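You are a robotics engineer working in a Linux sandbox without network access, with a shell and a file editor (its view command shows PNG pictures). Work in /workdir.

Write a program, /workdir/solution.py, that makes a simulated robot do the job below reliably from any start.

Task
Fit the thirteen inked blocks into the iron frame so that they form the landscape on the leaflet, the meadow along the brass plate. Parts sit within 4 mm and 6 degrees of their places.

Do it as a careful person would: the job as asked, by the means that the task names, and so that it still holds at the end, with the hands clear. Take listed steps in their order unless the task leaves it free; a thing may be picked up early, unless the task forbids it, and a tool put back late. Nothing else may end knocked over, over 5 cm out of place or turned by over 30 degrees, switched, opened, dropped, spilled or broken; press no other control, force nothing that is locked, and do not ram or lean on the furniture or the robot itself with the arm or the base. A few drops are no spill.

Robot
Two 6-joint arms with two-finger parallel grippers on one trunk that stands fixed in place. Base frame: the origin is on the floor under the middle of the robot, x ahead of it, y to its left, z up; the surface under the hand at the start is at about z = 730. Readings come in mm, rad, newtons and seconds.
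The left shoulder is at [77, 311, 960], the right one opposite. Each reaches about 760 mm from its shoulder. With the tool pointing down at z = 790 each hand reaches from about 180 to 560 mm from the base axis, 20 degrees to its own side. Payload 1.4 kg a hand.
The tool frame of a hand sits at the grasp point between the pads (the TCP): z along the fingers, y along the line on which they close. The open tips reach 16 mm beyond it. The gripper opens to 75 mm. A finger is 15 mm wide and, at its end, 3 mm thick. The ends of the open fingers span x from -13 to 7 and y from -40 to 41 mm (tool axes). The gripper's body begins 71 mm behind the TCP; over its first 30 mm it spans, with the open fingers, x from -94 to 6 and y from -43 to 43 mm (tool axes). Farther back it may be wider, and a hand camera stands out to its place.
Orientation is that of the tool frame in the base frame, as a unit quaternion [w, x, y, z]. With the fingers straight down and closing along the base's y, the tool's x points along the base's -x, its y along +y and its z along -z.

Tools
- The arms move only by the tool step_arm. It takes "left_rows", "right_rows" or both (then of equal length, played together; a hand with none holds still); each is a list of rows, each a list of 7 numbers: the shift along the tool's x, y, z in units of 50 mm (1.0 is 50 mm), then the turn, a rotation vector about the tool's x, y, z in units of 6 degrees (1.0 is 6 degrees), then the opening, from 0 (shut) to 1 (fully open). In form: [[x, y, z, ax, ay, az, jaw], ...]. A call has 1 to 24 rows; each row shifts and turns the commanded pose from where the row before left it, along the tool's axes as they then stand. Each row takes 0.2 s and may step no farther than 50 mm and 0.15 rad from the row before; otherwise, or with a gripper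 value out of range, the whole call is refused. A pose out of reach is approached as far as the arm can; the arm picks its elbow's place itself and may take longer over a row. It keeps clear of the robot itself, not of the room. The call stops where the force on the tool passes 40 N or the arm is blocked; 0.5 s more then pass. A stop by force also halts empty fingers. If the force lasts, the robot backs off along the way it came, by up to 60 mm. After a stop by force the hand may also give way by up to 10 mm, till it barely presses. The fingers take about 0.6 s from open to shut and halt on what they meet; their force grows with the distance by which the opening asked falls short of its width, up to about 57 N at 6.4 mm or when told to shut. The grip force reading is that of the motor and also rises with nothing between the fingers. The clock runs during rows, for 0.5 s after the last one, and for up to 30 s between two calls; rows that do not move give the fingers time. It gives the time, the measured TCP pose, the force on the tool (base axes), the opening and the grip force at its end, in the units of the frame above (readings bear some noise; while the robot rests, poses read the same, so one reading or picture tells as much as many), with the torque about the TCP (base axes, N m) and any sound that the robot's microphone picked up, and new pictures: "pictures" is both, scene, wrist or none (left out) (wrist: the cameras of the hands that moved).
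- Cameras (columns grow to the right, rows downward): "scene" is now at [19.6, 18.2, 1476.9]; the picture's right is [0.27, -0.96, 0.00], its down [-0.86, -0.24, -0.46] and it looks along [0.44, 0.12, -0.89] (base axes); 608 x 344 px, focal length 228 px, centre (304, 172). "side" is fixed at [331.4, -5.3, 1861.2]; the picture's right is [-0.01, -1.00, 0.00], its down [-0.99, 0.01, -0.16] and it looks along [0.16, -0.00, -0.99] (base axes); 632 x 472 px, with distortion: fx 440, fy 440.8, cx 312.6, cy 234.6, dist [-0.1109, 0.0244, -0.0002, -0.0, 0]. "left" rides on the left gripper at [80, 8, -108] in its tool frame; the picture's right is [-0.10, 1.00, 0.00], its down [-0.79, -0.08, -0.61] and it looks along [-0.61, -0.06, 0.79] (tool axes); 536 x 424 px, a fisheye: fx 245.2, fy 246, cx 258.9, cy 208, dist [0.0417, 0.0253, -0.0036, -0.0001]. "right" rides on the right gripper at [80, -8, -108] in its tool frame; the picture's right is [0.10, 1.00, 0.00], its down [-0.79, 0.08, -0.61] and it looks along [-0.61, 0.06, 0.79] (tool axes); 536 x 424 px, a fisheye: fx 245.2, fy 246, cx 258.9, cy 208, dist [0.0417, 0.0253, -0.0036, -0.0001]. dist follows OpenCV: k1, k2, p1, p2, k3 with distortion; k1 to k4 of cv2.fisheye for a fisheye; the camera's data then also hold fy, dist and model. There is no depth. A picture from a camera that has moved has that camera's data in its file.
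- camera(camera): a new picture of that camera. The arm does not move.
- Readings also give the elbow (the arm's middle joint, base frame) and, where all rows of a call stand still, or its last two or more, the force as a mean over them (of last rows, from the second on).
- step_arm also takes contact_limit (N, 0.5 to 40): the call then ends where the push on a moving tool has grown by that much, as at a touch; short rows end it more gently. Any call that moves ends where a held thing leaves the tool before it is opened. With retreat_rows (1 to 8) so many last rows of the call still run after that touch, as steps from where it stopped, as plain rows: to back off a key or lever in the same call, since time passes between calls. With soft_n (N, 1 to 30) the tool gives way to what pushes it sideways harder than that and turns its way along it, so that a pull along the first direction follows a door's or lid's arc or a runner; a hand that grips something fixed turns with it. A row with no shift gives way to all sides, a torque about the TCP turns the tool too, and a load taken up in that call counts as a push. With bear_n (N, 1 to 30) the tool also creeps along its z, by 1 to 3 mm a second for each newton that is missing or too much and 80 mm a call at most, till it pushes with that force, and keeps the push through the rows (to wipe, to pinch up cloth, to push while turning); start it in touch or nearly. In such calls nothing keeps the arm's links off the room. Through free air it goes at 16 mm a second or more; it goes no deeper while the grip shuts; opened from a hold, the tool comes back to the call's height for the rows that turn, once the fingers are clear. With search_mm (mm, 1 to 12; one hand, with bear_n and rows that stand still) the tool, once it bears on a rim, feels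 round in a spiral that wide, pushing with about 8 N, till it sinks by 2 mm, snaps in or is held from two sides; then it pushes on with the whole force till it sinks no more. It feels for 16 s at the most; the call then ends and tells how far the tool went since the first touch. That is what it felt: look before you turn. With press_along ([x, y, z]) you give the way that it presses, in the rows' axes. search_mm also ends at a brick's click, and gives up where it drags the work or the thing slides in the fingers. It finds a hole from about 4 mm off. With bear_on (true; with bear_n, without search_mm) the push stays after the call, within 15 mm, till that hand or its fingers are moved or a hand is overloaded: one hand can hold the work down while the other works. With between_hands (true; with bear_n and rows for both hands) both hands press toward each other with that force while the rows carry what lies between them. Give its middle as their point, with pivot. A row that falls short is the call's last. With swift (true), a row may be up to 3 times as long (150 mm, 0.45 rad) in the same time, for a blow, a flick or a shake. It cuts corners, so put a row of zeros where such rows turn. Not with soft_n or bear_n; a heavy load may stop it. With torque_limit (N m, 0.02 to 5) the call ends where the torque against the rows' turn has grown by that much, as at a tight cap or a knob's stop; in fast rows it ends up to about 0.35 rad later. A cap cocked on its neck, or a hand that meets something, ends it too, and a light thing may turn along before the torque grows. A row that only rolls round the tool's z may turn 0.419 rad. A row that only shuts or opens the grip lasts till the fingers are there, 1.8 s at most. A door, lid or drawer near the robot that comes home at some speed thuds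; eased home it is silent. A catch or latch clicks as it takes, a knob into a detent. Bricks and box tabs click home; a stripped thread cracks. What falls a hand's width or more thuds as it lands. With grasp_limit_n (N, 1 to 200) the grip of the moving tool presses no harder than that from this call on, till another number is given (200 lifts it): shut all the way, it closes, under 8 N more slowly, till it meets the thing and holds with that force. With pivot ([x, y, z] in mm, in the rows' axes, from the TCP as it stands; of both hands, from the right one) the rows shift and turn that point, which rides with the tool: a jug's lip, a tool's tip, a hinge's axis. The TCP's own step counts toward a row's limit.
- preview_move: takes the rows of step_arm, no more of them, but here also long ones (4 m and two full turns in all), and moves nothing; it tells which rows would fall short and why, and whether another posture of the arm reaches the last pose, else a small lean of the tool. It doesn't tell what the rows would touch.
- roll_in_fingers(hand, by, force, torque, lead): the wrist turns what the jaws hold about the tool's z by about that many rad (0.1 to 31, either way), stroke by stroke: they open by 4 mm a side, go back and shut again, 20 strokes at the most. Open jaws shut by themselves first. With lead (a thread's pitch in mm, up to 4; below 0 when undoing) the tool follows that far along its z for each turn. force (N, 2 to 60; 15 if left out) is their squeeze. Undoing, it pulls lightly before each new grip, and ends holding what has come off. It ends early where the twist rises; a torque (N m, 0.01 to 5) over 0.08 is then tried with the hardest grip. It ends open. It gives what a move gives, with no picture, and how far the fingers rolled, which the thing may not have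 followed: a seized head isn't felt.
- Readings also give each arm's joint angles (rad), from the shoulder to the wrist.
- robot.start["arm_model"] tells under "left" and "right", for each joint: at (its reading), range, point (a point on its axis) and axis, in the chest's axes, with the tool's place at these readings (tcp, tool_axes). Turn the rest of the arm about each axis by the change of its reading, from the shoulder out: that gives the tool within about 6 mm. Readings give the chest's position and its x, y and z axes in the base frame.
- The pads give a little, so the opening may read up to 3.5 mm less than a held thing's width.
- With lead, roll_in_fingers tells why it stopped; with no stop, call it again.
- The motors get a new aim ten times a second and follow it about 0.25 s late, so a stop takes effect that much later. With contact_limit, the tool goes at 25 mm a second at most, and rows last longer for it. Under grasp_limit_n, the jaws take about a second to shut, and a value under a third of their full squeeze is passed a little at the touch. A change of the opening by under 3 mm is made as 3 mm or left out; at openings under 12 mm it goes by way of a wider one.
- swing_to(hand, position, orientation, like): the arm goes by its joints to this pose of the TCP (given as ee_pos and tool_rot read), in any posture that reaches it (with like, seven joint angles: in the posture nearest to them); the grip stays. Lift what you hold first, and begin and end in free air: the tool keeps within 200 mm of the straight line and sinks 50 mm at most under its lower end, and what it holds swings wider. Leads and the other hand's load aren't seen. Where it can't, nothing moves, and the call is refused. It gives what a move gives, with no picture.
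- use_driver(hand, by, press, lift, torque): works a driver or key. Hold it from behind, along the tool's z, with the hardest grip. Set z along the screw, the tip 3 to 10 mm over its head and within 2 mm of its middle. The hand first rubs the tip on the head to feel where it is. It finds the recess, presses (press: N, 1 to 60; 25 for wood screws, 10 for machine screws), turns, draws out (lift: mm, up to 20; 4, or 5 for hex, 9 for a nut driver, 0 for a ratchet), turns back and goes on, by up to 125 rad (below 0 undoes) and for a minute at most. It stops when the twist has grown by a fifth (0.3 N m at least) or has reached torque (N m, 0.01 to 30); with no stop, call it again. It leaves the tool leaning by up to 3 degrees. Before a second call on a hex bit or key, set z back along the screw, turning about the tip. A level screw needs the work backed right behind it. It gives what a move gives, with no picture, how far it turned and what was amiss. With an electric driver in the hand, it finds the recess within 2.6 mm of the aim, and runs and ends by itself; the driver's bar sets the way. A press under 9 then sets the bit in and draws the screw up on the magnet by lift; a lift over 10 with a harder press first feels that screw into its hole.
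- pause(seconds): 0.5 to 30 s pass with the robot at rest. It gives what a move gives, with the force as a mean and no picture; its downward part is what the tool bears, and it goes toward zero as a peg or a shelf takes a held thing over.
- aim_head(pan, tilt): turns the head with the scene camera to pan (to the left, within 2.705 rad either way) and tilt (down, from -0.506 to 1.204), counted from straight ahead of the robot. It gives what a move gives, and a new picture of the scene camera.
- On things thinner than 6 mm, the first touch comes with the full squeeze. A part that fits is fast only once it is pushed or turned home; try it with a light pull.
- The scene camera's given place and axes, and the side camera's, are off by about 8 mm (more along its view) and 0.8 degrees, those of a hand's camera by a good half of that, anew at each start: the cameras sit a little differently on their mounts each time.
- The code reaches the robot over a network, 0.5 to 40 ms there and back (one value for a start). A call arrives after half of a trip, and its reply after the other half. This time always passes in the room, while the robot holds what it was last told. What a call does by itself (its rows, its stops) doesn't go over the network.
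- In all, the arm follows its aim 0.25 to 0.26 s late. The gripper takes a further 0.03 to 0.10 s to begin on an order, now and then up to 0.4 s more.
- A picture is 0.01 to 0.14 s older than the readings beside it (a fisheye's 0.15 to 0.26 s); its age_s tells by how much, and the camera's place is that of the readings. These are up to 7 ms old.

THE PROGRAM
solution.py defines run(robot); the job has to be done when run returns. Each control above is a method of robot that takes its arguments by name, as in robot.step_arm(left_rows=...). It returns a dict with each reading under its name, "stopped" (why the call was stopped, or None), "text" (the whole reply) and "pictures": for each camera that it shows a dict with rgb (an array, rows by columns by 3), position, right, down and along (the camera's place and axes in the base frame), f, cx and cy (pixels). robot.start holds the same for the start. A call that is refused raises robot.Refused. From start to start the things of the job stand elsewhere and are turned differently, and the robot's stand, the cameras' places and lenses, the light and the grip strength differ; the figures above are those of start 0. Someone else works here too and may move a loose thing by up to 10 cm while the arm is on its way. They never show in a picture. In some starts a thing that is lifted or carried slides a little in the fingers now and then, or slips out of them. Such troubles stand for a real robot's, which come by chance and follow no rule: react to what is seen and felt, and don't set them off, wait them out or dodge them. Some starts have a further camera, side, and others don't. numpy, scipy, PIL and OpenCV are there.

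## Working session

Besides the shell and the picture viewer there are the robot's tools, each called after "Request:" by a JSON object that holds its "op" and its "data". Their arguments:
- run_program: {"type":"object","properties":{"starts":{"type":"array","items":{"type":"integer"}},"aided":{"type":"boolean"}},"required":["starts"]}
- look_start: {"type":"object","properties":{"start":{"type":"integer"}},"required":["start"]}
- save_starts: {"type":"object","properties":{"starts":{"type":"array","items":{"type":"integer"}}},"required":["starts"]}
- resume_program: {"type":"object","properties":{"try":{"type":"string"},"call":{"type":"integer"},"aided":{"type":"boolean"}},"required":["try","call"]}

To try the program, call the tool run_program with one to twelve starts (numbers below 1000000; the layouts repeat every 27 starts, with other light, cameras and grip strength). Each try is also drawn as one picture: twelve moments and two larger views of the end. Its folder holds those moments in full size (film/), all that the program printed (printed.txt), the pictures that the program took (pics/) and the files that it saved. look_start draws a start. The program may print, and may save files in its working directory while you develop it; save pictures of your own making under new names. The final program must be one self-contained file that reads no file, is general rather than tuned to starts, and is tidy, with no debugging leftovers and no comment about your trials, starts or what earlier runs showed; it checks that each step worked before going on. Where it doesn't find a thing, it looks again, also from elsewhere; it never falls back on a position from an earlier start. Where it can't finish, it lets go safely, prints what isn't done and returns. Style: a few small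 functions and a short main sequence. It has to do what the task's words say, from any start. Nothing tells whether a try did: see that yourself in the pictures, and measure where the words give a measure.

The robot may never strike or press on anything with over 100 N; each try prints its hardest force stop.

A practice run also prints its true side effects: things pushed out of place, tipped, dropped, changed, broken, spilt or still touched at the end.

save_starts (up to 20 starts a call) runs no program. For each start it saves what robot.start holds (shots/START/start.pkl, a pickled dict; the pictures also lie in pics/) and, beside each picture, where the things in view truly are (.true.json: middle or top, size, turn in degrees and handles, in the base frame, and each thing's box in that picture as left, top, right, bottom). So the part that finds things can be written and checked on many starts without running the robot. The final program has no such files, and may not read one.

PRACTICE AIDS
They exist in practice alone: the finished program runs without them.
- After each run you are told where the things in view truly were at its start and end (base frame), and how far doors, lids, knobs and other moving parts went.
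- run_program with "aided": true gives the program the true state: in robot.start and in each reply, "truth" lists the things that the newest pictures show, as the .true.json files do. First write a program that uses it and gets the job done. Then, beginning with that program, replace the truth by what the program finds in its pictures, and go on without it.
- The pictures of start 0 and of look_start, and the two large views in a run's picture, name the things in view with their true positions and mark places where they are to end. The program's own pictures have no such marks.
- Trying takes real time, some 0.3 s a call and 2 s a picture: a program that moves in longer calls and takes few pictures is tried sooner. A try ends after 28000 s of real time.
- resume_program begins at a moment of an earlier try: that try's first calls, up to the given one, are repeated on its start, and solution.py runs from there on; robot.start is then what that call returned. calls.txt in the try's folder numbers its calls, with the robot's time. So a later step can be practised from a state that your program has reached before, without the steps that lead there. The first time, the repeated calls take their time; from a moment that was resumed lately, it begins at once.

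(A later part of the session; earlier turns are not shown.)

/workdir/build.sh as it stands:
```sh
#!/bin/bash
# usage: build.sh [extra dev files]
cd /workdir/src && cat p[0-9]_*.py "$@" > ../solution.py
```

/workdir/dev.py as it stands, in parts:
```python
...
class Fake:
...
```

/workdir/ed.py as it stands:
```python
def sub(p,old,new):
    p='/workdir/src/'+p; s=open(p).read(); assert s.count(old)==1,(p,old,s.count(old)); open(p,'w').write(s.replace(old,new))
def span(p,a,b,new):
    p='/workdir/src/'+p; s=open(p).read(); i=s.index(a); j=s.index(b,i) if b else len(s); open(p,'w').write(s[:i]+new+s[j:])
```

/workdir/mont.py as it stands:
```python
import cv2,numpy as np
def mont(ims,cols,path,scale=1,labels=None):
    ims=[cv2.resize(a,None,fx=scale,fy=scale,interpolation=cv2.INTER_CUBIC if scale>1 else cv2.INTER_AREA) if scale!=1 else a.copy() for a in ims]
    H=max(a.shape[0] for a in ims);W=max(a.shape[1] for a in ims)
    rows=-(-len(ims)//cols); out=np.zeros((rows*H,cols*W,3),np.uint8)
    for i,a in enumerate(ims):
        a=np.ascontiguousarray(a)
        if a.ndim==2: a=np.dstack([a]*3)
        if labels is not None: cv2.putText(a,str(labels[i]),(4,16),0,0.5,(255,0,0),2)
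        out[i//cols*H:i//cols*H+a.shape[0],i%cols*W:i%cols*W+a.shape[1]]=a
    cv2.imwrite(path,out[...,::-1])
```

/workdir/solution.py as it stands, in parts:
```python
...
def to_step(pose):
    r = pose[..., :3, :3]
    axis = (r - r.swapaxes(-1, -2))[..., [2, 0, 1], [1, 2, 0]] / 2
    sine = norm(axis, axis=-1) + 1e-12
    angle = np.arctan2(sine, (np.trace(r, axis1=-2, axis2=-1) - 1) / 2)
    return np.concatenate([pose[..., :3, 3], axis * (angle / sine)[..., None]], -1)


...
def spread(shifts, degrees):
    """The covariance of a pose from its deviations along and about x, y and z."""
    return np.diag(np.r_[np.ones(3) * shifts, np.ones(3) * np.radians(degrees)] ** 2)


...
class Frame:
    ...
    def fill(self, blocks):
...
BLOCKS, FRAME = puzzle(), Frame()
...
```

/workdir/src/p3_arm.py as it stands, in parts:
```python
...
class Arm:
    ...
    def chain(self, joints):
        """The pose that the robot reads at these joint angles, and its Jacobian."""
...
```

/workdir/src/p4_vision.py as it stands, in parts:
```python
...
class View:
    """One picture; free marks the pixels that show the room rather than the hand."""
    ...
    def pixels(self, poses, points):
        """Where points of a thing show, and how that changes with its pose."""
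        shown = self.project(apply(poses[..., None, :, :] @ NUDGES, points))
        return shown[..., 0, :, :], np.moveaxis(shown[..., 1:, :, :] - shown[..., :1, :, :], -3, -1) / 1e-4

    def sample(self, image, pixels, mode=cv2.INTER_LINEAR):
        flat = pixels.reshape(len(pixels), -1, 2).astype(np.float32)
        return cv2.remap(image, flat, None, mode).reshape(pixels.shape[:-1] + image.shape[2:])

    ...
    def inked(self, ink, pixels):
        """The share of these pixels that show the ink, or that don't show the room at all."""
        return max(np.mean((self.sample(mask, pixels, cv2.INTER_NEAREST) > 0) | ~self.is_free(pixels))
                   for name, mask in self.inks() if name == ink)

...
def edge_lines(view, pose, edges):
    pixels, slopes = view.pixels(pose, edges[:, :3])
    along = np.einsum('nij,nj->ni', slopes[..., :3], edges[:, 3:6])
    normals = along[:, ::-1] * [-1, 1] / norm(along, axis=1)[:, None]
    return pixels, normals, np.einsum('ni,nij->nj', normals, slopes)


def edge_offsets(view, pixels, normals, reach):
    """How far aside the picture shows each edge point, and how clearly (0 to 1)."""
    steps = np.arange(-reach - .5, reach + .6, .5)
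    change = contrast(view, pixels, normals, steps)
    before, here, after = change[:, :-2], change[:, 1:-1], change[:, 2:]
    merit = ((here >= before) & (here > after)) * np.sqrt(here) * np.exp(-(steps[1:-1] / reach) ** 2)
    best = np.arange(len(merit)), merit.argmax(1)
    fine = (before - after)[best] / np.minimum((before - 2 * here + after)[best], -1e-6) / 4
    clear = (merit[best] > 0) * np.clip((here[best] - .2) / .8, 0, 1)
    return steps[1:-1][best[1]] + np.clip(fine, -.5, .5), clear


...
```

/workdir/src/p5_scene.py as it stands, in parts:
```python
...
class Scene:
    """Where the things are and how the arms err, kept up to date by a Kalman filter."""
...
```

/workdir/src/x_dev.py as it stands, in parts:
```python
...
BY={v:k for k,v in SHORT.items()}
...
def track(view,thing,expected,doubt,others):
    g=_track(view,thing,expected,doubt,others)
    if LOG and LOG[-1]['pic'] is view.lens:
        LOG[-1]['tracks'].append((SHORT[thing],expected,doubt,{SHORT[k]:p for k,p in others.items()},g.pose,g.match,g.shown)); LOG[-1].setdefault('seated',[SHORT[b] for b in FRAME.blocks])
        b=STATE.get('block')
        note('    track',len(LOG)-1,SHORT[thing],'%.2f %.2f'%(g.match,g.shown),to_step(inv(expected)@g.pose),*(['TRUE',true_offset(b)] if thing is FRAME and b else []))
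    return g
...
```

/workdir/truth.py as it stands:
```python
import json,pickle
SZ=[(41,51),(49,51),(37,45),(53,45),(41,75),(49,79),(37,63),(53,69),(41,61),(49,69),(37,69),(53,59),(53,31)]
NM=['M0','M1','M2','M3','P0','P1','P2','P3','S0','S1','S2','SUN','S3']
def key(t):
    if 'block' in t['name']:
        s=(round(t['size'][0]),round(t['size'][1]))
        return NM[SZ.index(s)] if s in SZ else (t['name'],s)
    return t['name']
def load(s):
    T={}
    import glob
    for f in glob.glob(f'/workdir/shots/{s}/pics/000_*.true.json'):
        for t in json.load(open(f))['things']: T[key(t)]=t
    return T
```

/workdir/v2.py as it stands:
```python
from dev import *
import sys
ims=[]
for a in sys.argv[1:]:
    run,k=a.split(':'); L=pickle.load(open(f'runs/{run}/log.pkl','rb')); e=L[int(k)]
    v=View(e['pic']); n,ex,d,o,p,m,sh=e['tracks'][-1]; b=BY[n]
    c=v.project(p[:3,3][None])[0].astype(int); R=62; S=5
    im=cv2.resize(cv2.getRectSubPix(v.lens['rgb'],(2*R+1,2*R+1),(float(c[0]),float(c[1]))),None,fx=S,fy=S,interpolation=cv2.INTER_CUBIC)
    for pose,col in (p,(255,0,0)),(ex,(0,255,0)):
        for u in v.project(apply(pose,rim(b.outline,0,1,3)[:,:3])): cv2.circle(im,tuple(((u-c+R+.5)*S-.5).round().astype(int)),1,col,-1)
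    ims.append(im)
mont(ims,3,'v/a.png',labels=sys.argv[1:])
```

```bash
cd /workdir && cp -r src src_c4 && python - <<'E'
from ed import *
sub('p4_vision.py','''def edge_offsets(view, pixels, normals, reach):
    """How far aside the picture shows each edge point, and how clearly (0 to 1)."""
''','''def edge_offsets(view, pixels, normals, reach, inked):
    """How far aside the picture shows each edge point, and how clearly (0 to 1).

    An inked edge has ink on its inner side, unlike the far edge of a dark seam.
    """
''')
sub('p4_vision.py','''    best = np.arange(len(merit)), merit.argmax(1)
''','''    inner = view.sample(view.rgb, pixels[:, None] + (steps[1:-1, None] - 1) * normals[:, None]).max(-1) + 1
    merit *= np.minimum(inner / inner[:, :2].max(1, keepdims=True), 1) ** (2 * inked[:, None])
    best = np.arange(len(merit)), merit.argmax(1)
''')
sub('p4_vision.py','edge_offsets(view, pixels, normals, reach)\n','edge_offsets(view, pixels, normals, reach, main & (thing is not FRAME))\n')
E
./build.sh x_dev.py; cp solution.py /tmp/sol_dev.py; ./build.sh
cat > d5.py <<'E'
from dev import *
rows=[]
for run in sorted(glob.glob('runs/01[56]_start*')):
    L=pickle.load(open(run+'/log.pkl','rb'))
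    for k,e in enumerate(L):
        if not e['tracks']: continue
        n,ex,d,o,p,m,sh=e['tracks'][-1]
        if n=='F' or not np.allclose(d,spread([3,3,4],[6,6,3])): continue
        v=View(e['pic']); v.free=np.unpackbits(e['free'])[:v.free.size].reshape(v.free.shape)
        FRAME.fill([BY[x] for x in e.get('seated',[]) if x!=n]); O={BY[a]:b for a,b in o.items()}
        t=e['truth'][n]; b=BY[n]
        if not rows:
            px,nr,_=edge_lines(v,p,b.edges[b.edges[:,6]==1]); print('outward',np.mean(((px-px.mean(0))*nr).sum(1)>0))
        g=track(v,b,ex,d,O); s=to_step(inv(ex)@p); s2=to_step(inv(ex)@g.pose)
        rows.append([m,s[2],np.degrees(norm(s[3:5])),g.match,s2[2],np.degrees(norm(s2[3:5])),norm(s2[:2])]); 
        if s[2]>3.5 or s2[2]>3.5 or rows[-1][5]>3.5: print(run[5:],k,n,np.array(rows[-1]))
R=np.array(rows); print(np.percentile(R,[0,5,50,95,100],axis=0))
E
python d5.py
```

```text
outward 1.0
015_start0 28 M3 [0.98 6.36 1.23 0.97 6.34 1.32 6.47]
015_start0 78 P2 [ 0.93  3.82  0.66  0.92 -1.27  2.81  1.04]
015_start22 35 M2 [0.88 3.75 0.94 0.89 3.06 1.24 2.33]
015_start45 52 M1 [ 0.98  3.53  1.54  0.96 -1.56  2.64  0.92]
015_start45 64 M0 [0.95 4.76 1.71 0.94 4.66 1.64 2.49]
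015_start46 64 M1 [ 0.87 -0.93  3.66  0.87 -0.85  3.63  1.25]
015_start46 99 P2 [0.75 4.96 2.16 0.74 4.83 2.26 4.26]
016_start0 43 M2 [ 0.88  3.52  2.96  0.94 -0.34  1.57  1.66]
016_start0 134 S2 [0.87 3.96 1.39 0.84 2.96 1.03 2.34]
016_start22 54 M0 [0.93 4.82 1.63 0.92 4.47 1.5  2.14]
016_start22 71 P2 [0.96 4.88 2.47 0.83 0.19 2.59 0.63]
016_start22 81 P1 [0.92 4.02 3.04 0.92 3.93 3.05 1.83]
016_start22 92 P0 [0.63 3.58 0.69 0.56 1.89 4.43 1.37]
016_start22 125 S2 [0.89 7.44 2.82 0.79 1.83 2.09 2.44]
016_start22 150 S0 [0.93 7.91 1.05 0.97 2.2  0.46 1.89]
016_start22 153 S0 [0.96 7.07 1.37 0.99 2.51 0.19 1.15]
016_start45 42 M2 [0.87 3.85 1.12 0.88 4.01 1.16 1.4 ]
016_start45 67 M0 [ 0.98  5.49  1.97  0.99 -0.03  1.77  0.87]
016_start46 95 P2 [ 0.97  4.74  1.1   0.96 -0.72  1.41  1.42]
016_start46 98 P2 [0.66 4.09 1.24 0.66 4.05 1.21 2.12]
[[ 0.63 -1.75  0.17  0.56 -2.22  0.17  0.06]
 [ 0.72 -1.23  0.39  0.72 -1.28  0.36  0.26]
 [ 0.93  1.18  1.32  0.93  0.78  1.18  1.02]
 [ 0.98  4.88  3.04  0.98  3.93  2.81  2.2 ]
 [ 0.99  7.91  6.84  0.99  6.34  4.43  6.47]]
```

```bash
cd /workdir && python v2.py 015_start0:28 015_start46:99 016_start22:54 016_start22:81 015_start45:64 016_start45:42 && python - <<'E'
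import cv2
im=cv2.imread('/workdir/v/a.png'); cv2.imwrite('/workdir/v/a.png',cv2.resize(im,None,fx=.75,fy=.75,interpolation=cv2.INTER_AREA))
E
grep -B6 'track 28 M3' runs/015_start0/notes.txt
```

```text
early [-4.6  7.5 14.7  0.   0.1  0.1]
low [-7.3  5.6  1.9  0.1  0.5  0.2]
    track 27 M3 0.97 0.63 [ 0.   0.2 -0.3  0.9 -0.1 -0. ]
    track 27 F 0.69 0.49 [ 4.4  2.2 -0.6  0.  -0.4 -0.2] TRUE [ 0.7  0.3  2.3  3.   1. ]
seen [ 2.2 -0.6  3.5  1.9  1.   0.2]
    track 28 F 0.49 0.71 [ 1.2  0.3 -0.6  0.1 -0.3  0.1] TRUE [-0.4  0.1  0.3  0.   0. ]
    track 28 M3 0.98 1.00 [ 6.1  2.2  6.4  0.1 -1.2  0.3]
```

View /workdir/v/a.png

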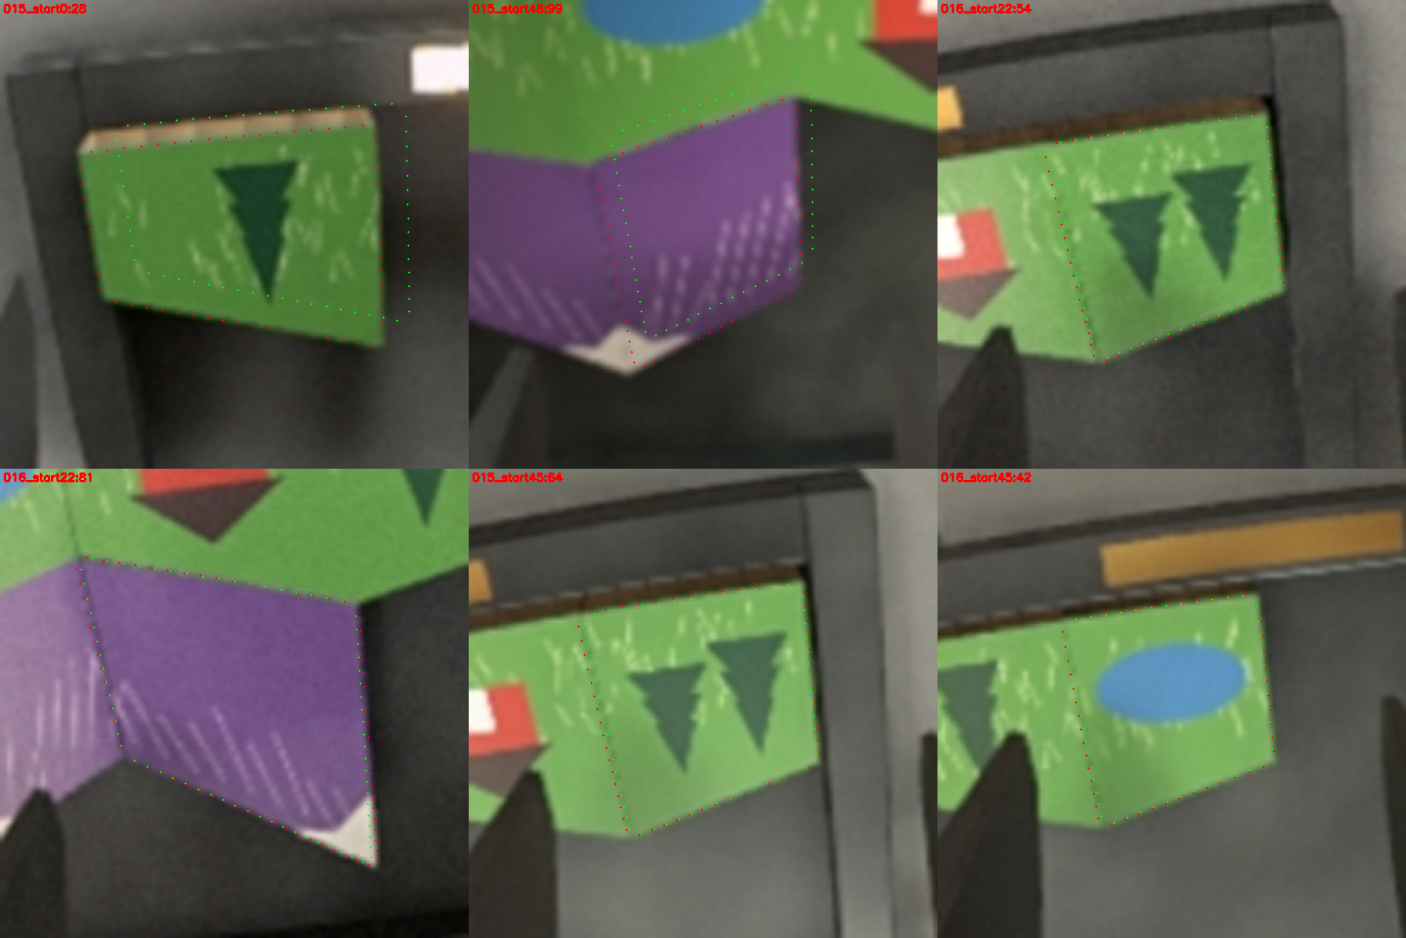

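```bash
cd /workdir && cat > d6.py <<'E'
from dev import *
np.set_printoptions(precision=0,suppress=True,linewidth=220)
st=pickle.load(open('shots/0/start.pkl','rb')); sc=Scene(Fake(st)); A={a.side:a for a in sc.arms}
print((A['left'].limits*1000).T)
for run in sorted(glob.glob('runs/016_start*')):
    G=pickle.load(open(run+'/gl.pkl','rb')); print(run,len(G))
    for i,g in enumerate(G):
        d=(g['aim']-g['joints'])*1000
        if g['free'] and np.abs(d).max()>45 or np.abs(g['lag']).max()>.06:
            a=A[g['side']]; P=a.chain(np.array([g['aim'],g['joints'],g['goal']]))[0]
            print(i,g['side'][0],int(g['free']),'J4 goal/aim/got',g['goal'][2]*1e3//1,g['aim'][2]*1e3//1,g['joints'][2]*1e3//1,'J6',g['joints'][4]*1e3//1,'d',d,'got-aim',(P[1]-P[0])[:3,3],'got-goal',(P[1]-P[2])[:3,3])
E
python d6.py | head -90
```

```text
[[-2583. -1536.    35. -1536.    35. -2059.]
 [ 3019.  2059.  3054.  1536.  3107.  2059.]]
runs/016_start0 382
23 l 1 J4 goal/aim/got 452.0 441.0 459.0 J6 1581.0 d [  3.   5. -18.  51.  -1. -10.] got-aim [ 8. -5. -2.] got-goal [ 6. -7. -6.]
105 l 1 J4 goal/aim/got 434.0 414.0 327.0 J6 1042.0 d [ -4. -31.  87. -51.  -7.  -3.] got-aim [ 2. -1.  6.] got-goal [ 0. -0.  0.]
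113 l 1 J4 goal/aim/got 284.0 294.0 347.0 J6 1046.0 d [  2.   4. -53.  25.   4.   4.] got-aim [ -5.   0. -13.] got-goal [-5. -2. -7.]
115 l 1 J4 goal/aim/got 284.0 272.0 366.0 J6 1042.0 d [ -1.  34. -94.  46.  -4.  -6.] got-aim [-4. -1. -8.] got-goal [-2.  0. -9.]
116 l 1 J4 goal/aim/got 284.0 272.0 334.0 J6 1044.0 d [  2.  30. -63.  29.   5.  -3.] got-aim [-1.  0. -1.] got-goal [-4. -2. -8.]
251 r 1 J4 goal/aim/got 536.0 515.0 456.0 J6 1586.0 d [  1. -24.  59. -34.  -6.  -6.] got-aim [ 2. -1.  3.] got-goal [ 8.  1. 18.]
323 l 1 J4 goal/aim/got 286.0 266.0 345.0 J6 1551.0 d [ -3.  47. -79.  44.  -5.  11.] got-aim [ 1. -1.  4.] got-goal [-0.  0. -2.]
324 l 1 J4 goal/aim/got 284.0 244.0 301.0 J6 1576.0 d [ -4.  43. -57.  25.   8.   7.] got-aim [ 1. -3.  8.] got-goal [ 5. -0.  3.]
325 l 1 J4 goal/aim/got 284.0 238.0 341.0 J6 1576.0 d [  -1.   58. -103.   52.    9.   -3.] got-aim [ 1. -2.  4.] got-goal [-1.  2. -2.]
326 l 1 J4 goal/aim/got 284.0 218.0 346.0 J6 1572.0 d [  -1.   73. -128.   64.   -5.   -5.] got-aim [ 1. -0.  5.] got-goal [ 5. -0.  0.]
327 l 1 J4 goal/aim/got 284.0 197.0 354.0 J6 1568.0 d [  -1.   72. -157.   87.   -1.   -3.] got-aim [-0. -0. -3.] got-goal [ 1. -0. -8.]
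328 l 1 J4 goal/aim/got 284.0 172.0 345.0 J6 1575.0 d [  -1.   77. -173.   94.    6.    7.] got-aim [-1. -1. -3.] got-goal [ 0.  1. -6.]
329 l 1 J4 goal/aim/got 284.0 151.0 382.0 J6 1569.0 d [   5.   97. -231.  122.   -1.   -4.] got-aim [-2.  3. -8.] got-goal [-3. -2. -9.]
330 l 1 J4 goal/aim/got 284.0 117.0 358.0 J6 1576.0 d [  -2.  106. -241.  124.    5.   -2.] got-aim [-2. -2. -6.] got-goal [-2.  2. -4.]
331 l 1 J4 goal/aim/got 284.0 91.0 388.0 J6 1573.0 d [   4.  123. -297.  148.   -4.    9.] got-aim [ -5.   3. -12.] got-goal [-5. -1. -8.]
332 l 1 J4 goal/aim/got 284.0 55.0 429.0 J6 1570.0 d [   8.  167. -374.  191.   -3.    7.] got-aim [-3.  5. -9.] got-goal [-2.  1. -2.]
333 l 1 J4 goal/aim/got 284.0 44.0 473.0 J6 1570.0 d [   4.  198. -428.  225.   -3.    7.] got-aim [-1.  3. -6.] got-goal [-10.  -0.  -9.]
334 l 1 J4 goal/aim/got 284.0 44.0 489.0 J6 1565.0 d [  -1.  224. -445.  240.    2.    3.] got-aim [ 3. -1.  3.] got-goal [-17.   2. -13.]
335 l 1 J4 goal/aim/got 284.0 44.0 439.0 J6 1569.0 d [   5.  214. -394.  215.    9.   -4.] got-aim [ 8.  0. 10.] got-goal [-24.   1. -19.]
336 l 1 J4 goal/aim/got 284.0 44.0 434.0 J6 1570.0 d [   5.  225. -390.  216.    9.   -4.] got-aim [12.  0. 17.] got-goal [-24.   2. -18.]
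337 l 1 J4 goal/aim/got 284.0 44.0 452.0 J6 1571.0 d [   4.  245. -407.  230.    8.   -5.] got-aim [15. -0. 22.] got-goal [-25.   1. -20.]
338 l 1 J4 goal/aim/got 556.0 558.0 562.0 J6 1573.0 d [ -4. -14.  -4.   3.   9.  -6.] got-aim [-3. -3. -8.] got-goal [-7. -0.  1.]
339 l 1 J4 goal/aim/got 556.0 165.0 314.0 J6 1573.0 d [  -2.  118. -149.   14.    9.   -7.] got-aim [-7. -2. 23.] got-goal [38. -3. 13.]
340 l 1 J4 goal/aim/got 556.0 556.0 547.0 J6 1574.0 d [ -3. -19.   9.  -7.   8.  -7.] got-aim [-3. -3. -7.] got-goal [-4.  0.  1.]
341 l 1 J4 goal/aim/got 556.0 559.0 573.0 J6 1578.0 d [ -3.  -7. -13.   8.   3.  -7.] got-aim [-3. -2. -7.] got-goal [-2.  1.  1.]
342 l 1 J4 goal/aim/got 556.0 250.0 338.0 J6 1576.0 d [ -0.  55. -88.  39.  -6.  -1.] got-aim [0. 1. 6.] got-goal [36. -1. -9.]
343 l 1 J4 goal/aim/got 556.0 554.0 563.0 J6 1569.0 d [  1. -11. -10.  15.   0.   4.] got-aim [-1.  1. -8.] got-goal [-49.   1.   5.]
344 l 0 J4 goal/aim/got 486.0 255.0 322.0 J6 1571.0 d [  2.  22. -67.  79.  -3.   5.] got-aim [ 9.  1. -5.] got-goal [50. -3. 54.]
345 l 1 J4 goal/aim/got 776.0 771.0 769.0 J6 1580.0 d [  4. -18.   2.  -0.   1.  -5.] got-aim [-1.  2. -8.] got-goal [-1.  1. -1.]
346 l 1 J4 goal/aim/got 959.0 956.0 942.0 J6 1574.0 d [-6. -7. 14. -1. -4.  9.] got-aim [ 2. -2. -0.] got-goal [ 4. -1.  8.]
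347 l 1 J4 goal/aim/got 1068.0 1072.0 1035.0 J6 1562.0 d [ -3.  38.  36. -34.  23.   6.] got-aim [11. -6. 26.] got-goal [-17.  -1. -37.]
348 l 1 J4 goal/aim/got 1068.0 1083.0 1074.0 J6 1589.0 d [ -4. -25.   9.  -7.   2.  -7.] got-aim [-3. -2. -9.] got-goal [-3.  2. -8.]
349 l 1 J4 goal/aim/got 1068.0 838.0 838.0 J6 1581.0 d [ -0. -12.   0.   4.  -6.  -4.] got-aim [ 0.  1. -6.] got-goal [31.  0. 60.]
350 l 1 J4 goal/aim/got 1068.0 1081.0 1065.0 J6 1579.0 d [ 0. 22. 16.  0. -4.  3.] got-aim [10.  0. 13.] got-goal [-12.  -1. -36.]
351 l 1 J4 goal/aim/got 1068.0 1082.0 1088.0 J6 1577.0 d [ -3. -14.  -6.   9.  -2.  -6.] got-aim [-2. -1. -8.] got-goal [-27.   2.  -3.]
352 l 1 J4 goal/aim/got 1068.0 919.0 927.0 J6 1589.0 d [-4. -6. -8.  2. -1. -5.] got-aim [-2. -2. -5.] got-goal [44. -2. 42.]
353 l 1 J4 goal/aim/got 1081.0 1088.0 1068.0 J6 1590.0 d [-4. 24. 21. 14.  9. -9.] got-aim [15. -4. 14.] got-goal [-18.   0. -18.]
354 l 1 J4 goal/aim/got 1081.0 1093.0 1097.0 J6 1597.0 d [ -2. -18.  -4.   1.   3.  -5.] got-aim [-4. -1. -9.] got-goal [-5.  1. -5.]
355 l 1 J4 goal/aim/got 1081.0 981.0 994.0 J6 1596.0 d [ -2. -10. -13.  11.  -7.   7.] got-aim [-3.  0. -8.] got-goal [19. -0. 23.]
356 l 1 J4 goal/aim/got 1081.0 1087.0 1074.0 J6 1592.0 d [-2. 13. 13. -6. -4.  6.] got-aim [ 6. -0.  9.] got-goal [ -7.   1. -18.]
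357 l 1 J4 goal/aim/got 1081.0 1090.0 1081.0 J6 1589.0 d [  2. -27.   9.  -9.  -0.   7.] got-aim [ -4.   2. -10.] got-goal [-4. -1. -6.]
358 l 1 J4 goal/aim/got 1081.0 1090.0 1081.0 J6 1595.0 d [ -0. -23.   9.  -9.   3.   6.] got-aim [-4. -0. -8.] got-goal [-2. -1. -2.]
359 l 0 J4 goal/aim/got 1011.0 942.0 947.0 J6 1596.0 d [  1. -27.  -5.   5.   3.   6.] got-aim [ -3.   0. -14.] got-goal [10. -1. 12.]
360 l 1 J4 goal/aim/got 1863.0 1872.0 1866.0 J6 1557.0 d [  7. -16.   7.  -7.  -8.  12.] got-aim [-0.  4. -5.] got-goal [0. 2. 1.]
361 l 1 J4 goal/aim/got 1865.0 1872.0 1873.0 J6 1584.0 d [  9.  10.  -1. -13.   5.   9.] got-aim [-1.  3.  4.] got-goal [ -8.   5. -13.]
362 l 1 J4 goal/aim/got 1865.0 1796.0 1807.0 J6 1590.0 d [  8. -15. -11.  -6.  -1.   9.] got-aim [-6.  6. -9.] got-goal [22. -7. 15.]
runs/016_start22 1109
10 r 1 J4 goal/aim/got 434.0 426.0 471.0 J6 1566.0 d [  6.  27. -45.  29.  -2.   4.] got-aim [ 0. -3.  2.] got-goal [-1.  1. -3.]
47 r 1 J4 goal/aim/got 583.0 577.0 623.0 J6 1440.0 d [  6.  33. -45.  31.   8.  -7.] got-aim [ 2. -0.  5.] got-goal [1. 0. 1.]
160 l 1 J4 goal/aim/got 284.0 298.0 230.0 J6 1576.0 d [  5. -49.  68. -38.  -1.   4.] got-aim [ 0.  4. -8.] got-goal [-0.  0. -2.]
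161 l 1 J4 goal/aim/got 284.0 317.0 258.0 J6 1577.0 d [  5. -50.  58. -35.   5.   6.] got-aim [ -1.   5. -11.] got-goal [-1.  1. -4.]
165 l 1 J4 goal/aim/got 284.0 326.0 270.0 J6 1577.0 d [ -0. -43.  56. -35.   5.  -3.] got-aim [-3.  3. -8.] got-goal [-1.  1. -1.]
253 r 1 J4 goal/aim/got 284.0 293.0 420.0 J6 1859.0 d [  -4.   74. -126.   69.    6.    7.] got-aim [1. 4. 8.] got-goal [ 2. -2.  3.]
292 l 1 J4 goal/aim/got 530.0 503.0 552.0 J6 1427.0 d [  5.  21. -49.  26.   2.   6.] got-aim [ 0.  3. -2.] got-goal [ 2. -1. -6.]
323 r 1 J4 goal/aim/got 1040.0 1034.0 1034.0 J6 1436.0 d [ -6.  38.  -0. -48.  23. -14.] got-aim [-8.  3. 18.] got-goal [-1.  1.  4.]
324 r 1 J4 goal/aim/got 1040.0 1062.0 1033.0 J6 1436.0 d [ -6.  38.  29. -51.  25. -15.] got-aim [-1.  8. 25.] got-goal [-1.  1.  3.]
325 r 1 J4 goal/aim/got 1040.0 1064.0 1042.0 J6 1435.0 d [ -6.  45.  22. -48.  27. -12.] got-aim [-1.  9. 26.] got-goal [-1.  1.  4.]
326 r 1 J4 goal/aim/got 1036.0 1032.0 1031.0 J6 1438.0 d [ -6.  45.   1. -56.  28. -15.] got-aim [-9.  4. 21.] got-goal [-1.  1.  4.]
327 r 1 J4 goal/aim/got 1036.0 1060.0 1032.0 J6 1438.0 d [ -6.  47.  28. -59.  30. -14.] got-aim [-2.  9. 28.] got-goal [-1.  1.  4.]
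328 r 1 J4 goal/aim/got 1036.0 1061.0 1031.0 J6 1438.0 d [ -6.  48.  30. -62.  32. -15.] got-aim [-2.  9. 30.] got-goal [-1.  1.  4.]
329 r 1 J4 goal/aim/got 1036.0 1063.0 1032.0 J6 1438.0 d [ -6.  50.  31. -65.  33. -15.] got-aim [-2.  9. 31.] got-goal [-1.  1.  3.]
330 r 1 J4 goal/aim/got 1036.0 1064.0 1031.0 J6 1438.0 d [ -7.  51.  33. -68.  35. -17.] got-aim [-3. 10. 32.] got-goal [-1.  1.  3.]
331 r 1 J4 goal/aim/got 1036.0 1066.0 1032.0 J6 1438.0 d [ -6.  53.  34. -71.  37. -17.] got-aim [-3. 10. 33.] got-goal [-1.  1.  3.]
332 r 1 J4 goal/aim/got 1034.0 1066.0 1031.0 J6 1440.0 d [ -7.  57.  35. -74.  38. -18.] got-aim [-3. 11. 35.] got-goal [-0.  1.  4.]
333 r 1 J4 goal/aim/got 1034.0 1067.0 1031.0 J6 1440.0 d [ -7.  59.  36. -77.  39. -18.] got-aim [-3. 11. 36.] got-goal [-0.  1.  4.]
334 r 1 J4 goal/aim/got 1034.0 1068.0 1034.0 J6 1438.0 d [ -6.  63.  34. -78.  43. -17.] got-aim [-3. 11. 38.] got-goal [-0.  1.  4.]
335 r 1 J4 goal/aim/got 1034.0 1068.0 1031.0 J6 1440.0 d [ -7.  64.  37. -83.  43. -18.] got-aim [-3. 11. 39.] got-goal [-0.  1.  4.]
336 r 1 J4 goal/aim/got 1034.0 1068.0 1031.0 J6 1440.0 d [ -6.  67.  37. -86.  44. -18.] got-aim [-3. 11. 40.] got-goal [-0.  0.  4.]
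337 r 1 J4 goal/aim/got 1034.0 1069.0 1034.0 J6 1440.0 d [ -6.  70.  36. -85.  46. -17.] got-aim [-3. 12. 41.] got-goal [-0.  1.  4.]
338 r 0 J4 goal/aim/got 987.0 985.0 996.0 J6 1455.0 d [  1. -18. -12.   6.  -2.   1.] got-aim [ -3.  -3. -11.] got-goal [-2. -1. -4.]
339 r 1 J4 goal/aim/got 1006.0 1041.0 1048.0 J6 1582.0 d [ -5. -20.  -7.   5.  11.  10.] got-aim [ -5.   2. -11.] got-goal [ -6. -11. -13.]
340 r 1 J4 goal/aim/got 1006.0 1003.0 1016.0 J6 1549.0 d [ -3. -18. -12.   2.  -7.   5.] got-aim [ -4.  -3. -12.] got-goal [-2. -3. -3.]
341 r 1 J4 goal/aim/got 985.0 979.0 987.0 J6 1454.0 d [ 4. 10. -8.  6. -7. -7.] got-aim [ 2. -2.  3.] got-goal [ -5.  -3. -26.]
342 r 1 J4 goal/aim/got 985.0 978.0 981.0 J6 1456.0 d [ -2. -15.  -2.   5.  -9.   2.] got-aim [-0. -1. -8.] got-goal [ 2. -1.  2.]
343 r 1 J4 goal/aim/got 1897.0 1917.0 1911.0 J6 1580.0 d [ -7. -11.   7.   2.   6.   7.] got-aim [ 3.  1. -1.] got-goal [-6. -1. -2.]
349 r 1 J4 goal/aim/got 407.0 402.0 355.0 J6 1551.0 d [  3. -14.  48. -23.  -5.   4.] got-aim [ 2. -3.  5.] got-goal [ -3.   2. -15.]
350 r 1 J4 goal/aim/got 407.0 423.0 405.0 J6 1570.0 d [ -2. -27.  18. -15.   7.  -2.] got-aim [-3.  3. -9.] got-goal [14. -8. -7.]
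429 r 1 J4 goal/aim/got 397.0 395.0 452.0 J6 1545.0 d [  7.  33. -57.  32.  -3.   3.] got-aim [-1. -4.  2.] got-goal [-2.  1. -1.]
587 r 1 J4 goal/aim/got 381.0 378.0 426.0 J6 1551.0 d [  3.  14. -48.  26.   6.   4.] got-aim [-1. -1. -6.] got-goal [ -1.   1. -10.]
588 r 1 J4 goal/aim/got 381.0 362.0 304.0 J6 1545.0 d [ -4. -21.  58. -34.  -6.  -4.] got-aim [0. 1. 4.] got-goal [ 1. -2.  3.]
599 r 1 J4 goal/aim/got 500.0 494.0 553.0 J6 1208.0 d [ -6.  39. -59.  37. -13. -11.] got-aim [1. 2. 5.] got-goal [0. 0. 1.]
614 r 1 J4 goal/aim/got 305.0 292.0 370.0 J6 1547.0 d [ -8.  33. -78.  38.   7.   8.] got-aim [-3.  5. -3.] got-goal [-0.  1. -8.]
622 r 1 J4 goal/aim/got 284.0 258.0 377.0 J6 1544.0 d [  -5.   50. -120.   62.    9.    8.] got-aim [-3.  3. -5.] got-goal [ 2.  1. -9.]
688 r 1 J4 goal/aim/got 305.0 290.0 404.0 J6 1551.0 d [  -7.   42. -113.   49.    5.    3.] got-aim [-6.  3. -8.] got-goal [ -2.  -1. -13.]
689 r 1 J4 goal/aim/got 305.0 256.0 340.0 J6 1547.0 d [ -5.  44. -84.  36.  -4.  -4.] got-aim [-3.  2.  1.] got-goal [ 3. -0.  1.]
690 r 1 J4 goal/aim/got 552.0 558.0 564.0 J6 1207.0 d [ -8. -18.  -6.   1. -12.  -4.] got-aim [ -2.   2. -12.] got-goal [-5. -1. -7.]
691 r 1 J4 goal/aim/got 1513.0 1515.0 1507.0 J6 1550.0 d [  3. -14.   8.  -7.  10.   7.] got-aim [-0. -1. -3.] got-goal [-2. -1.  2.]
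```

```bash
cd /workdir && for s in 45 46 0; do echo == $s; grep -B7 -A8 'not where it was' runs/016_start$s/notes.txt | cut -c1-150; done
```

```text
== 45
    track 128 S1 0.96 1.00 [ 0.4  1.8 -2.2 -0.2 -0.  -0.4]
    track 129 S1 0.72 0.39 [-1.4  0.5  1.4  0.2  0.  -0.1]
plan sky block 2 right True 10.00 [ 578.6 -225.2  761. ]
    track 133 S1 0.88 0.83 [ 6.5  0.5 -2.   0.3 -0.6 -1.4]
down [  9.3   2.1 -14.5] 19.70
    track 134 S1 0.17 0.64 [ 1.4  0.2 -0.9  0.1 -0.2 -0.1]
    track 134 S1 0.44 0.46 [  7.2 -19.9  11.1  -0.7  -1.3   0.8]
SETBACK the sky block 2 is not where it was
plan sky block 2 right True 10.00 [ 568.1 -195.6  765.4]
down [-50.3 -30.7  44.9] -38.66
down [-6.8 -4.5 14.5] -8.97
down [ 0.   0.3 -2.9] 8.24
down [-2.8 -1.5  5.4] 0.05
picked -1.20
    track 142 S1 0.92 0.70 [-2.6 -0.8  2.5 -0.2  0.5 -0.2]
    track 142 F 0.79 0.51 [-0.9  1.   0.4  0.1 -0.2  0.3] TRUE [-1.3 14.3 28.3  1.   0. ]
== 46
plan meadow block 1 right False -0.00 [ 288.3 -206.6  753.5]
down [ 0.7  0.4 -0.3] 5.57
picked -1.10
aside [ 295. -140.  752.]
plan meadow block 1 left True -0.00 [ 291.8 -140.9  755.2]
    track 62 M0 0.05 1.00 [ 2.   0.4  0.3 -0.  -0.1 -0. ]
    track 62 M0 0.05 1.00 [ 0.9 -1.6  4.4  0.1 -0.1 -0. ]
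SETBACK the meadow block 1 is not where it was
plan meadow block 1 right False -0.00 [ 364.9 -195.9  752.5]
down [-1.   0.2  0.7] 4.63
picked -1.10
aside [295. -70. 752.]
plan meadow block 1 left True -0.00 [293.3 -71.2 756. ]
down [ 1.3 -1.2 -0.4] 5.77
picked -1.10
    track 73 M0 0.95 0.49 [ 1.4  0.7  3.5 -1.1 -1.2  0.1]
== 0
DRAG sky block 1 left True 45.38 [ 673.6  139.6  756. ] [-122.5   67.8    0. ]
plan sky block 1 left True -0.00 [ 557.   208.1  759.1]
down [-2.2  0.6 -4.1] 9.43
    track 159 S0 0.91 0.77 [-12.   -2.7  -2.6   0.1   0.2  -0.2]
down [ -9.8  -9.9 -14.1] 19.90
    track 160 S0 0.15 0.53 [-0.1  1.8  0.5 -0.  -0.2  0.1]
    track 160 S0 0.15 0.47 [ 0.1  3.1 -3.2 -0.  -0.9  0. ]
SETBACK the sky block 1 is not where it was
plan sky block 1 left True -0.00 [ 522.9  226.3  761.8]
down [ 0.7  2.4 -1.4] 6.74
picked -0.90
    track 165 S0 0.88 0.68 [ 0.8 -0.   0.4 -2.  -0.7 -0.3]
    track 165 F 0.74 0.69 [ 1.2 -1.5  1.9 -0.1 -1.   0.2] TRUE [-8.6  3.9 41.3  1.   0. ]
    track 166 S0 0.90 0.68 [-0.1 -0.1  0.   0.3 -0.   0. ]
    track 166 F 0.72 0.67 [ 1.8  1.9  1.4 -0.3 -0.5  0. ] TRUE [  0.2   0.5  32.3   2.    0. ]
near [ 0.6  0.4 32.3  0.4 -0.8 -0.1] 7.07
```

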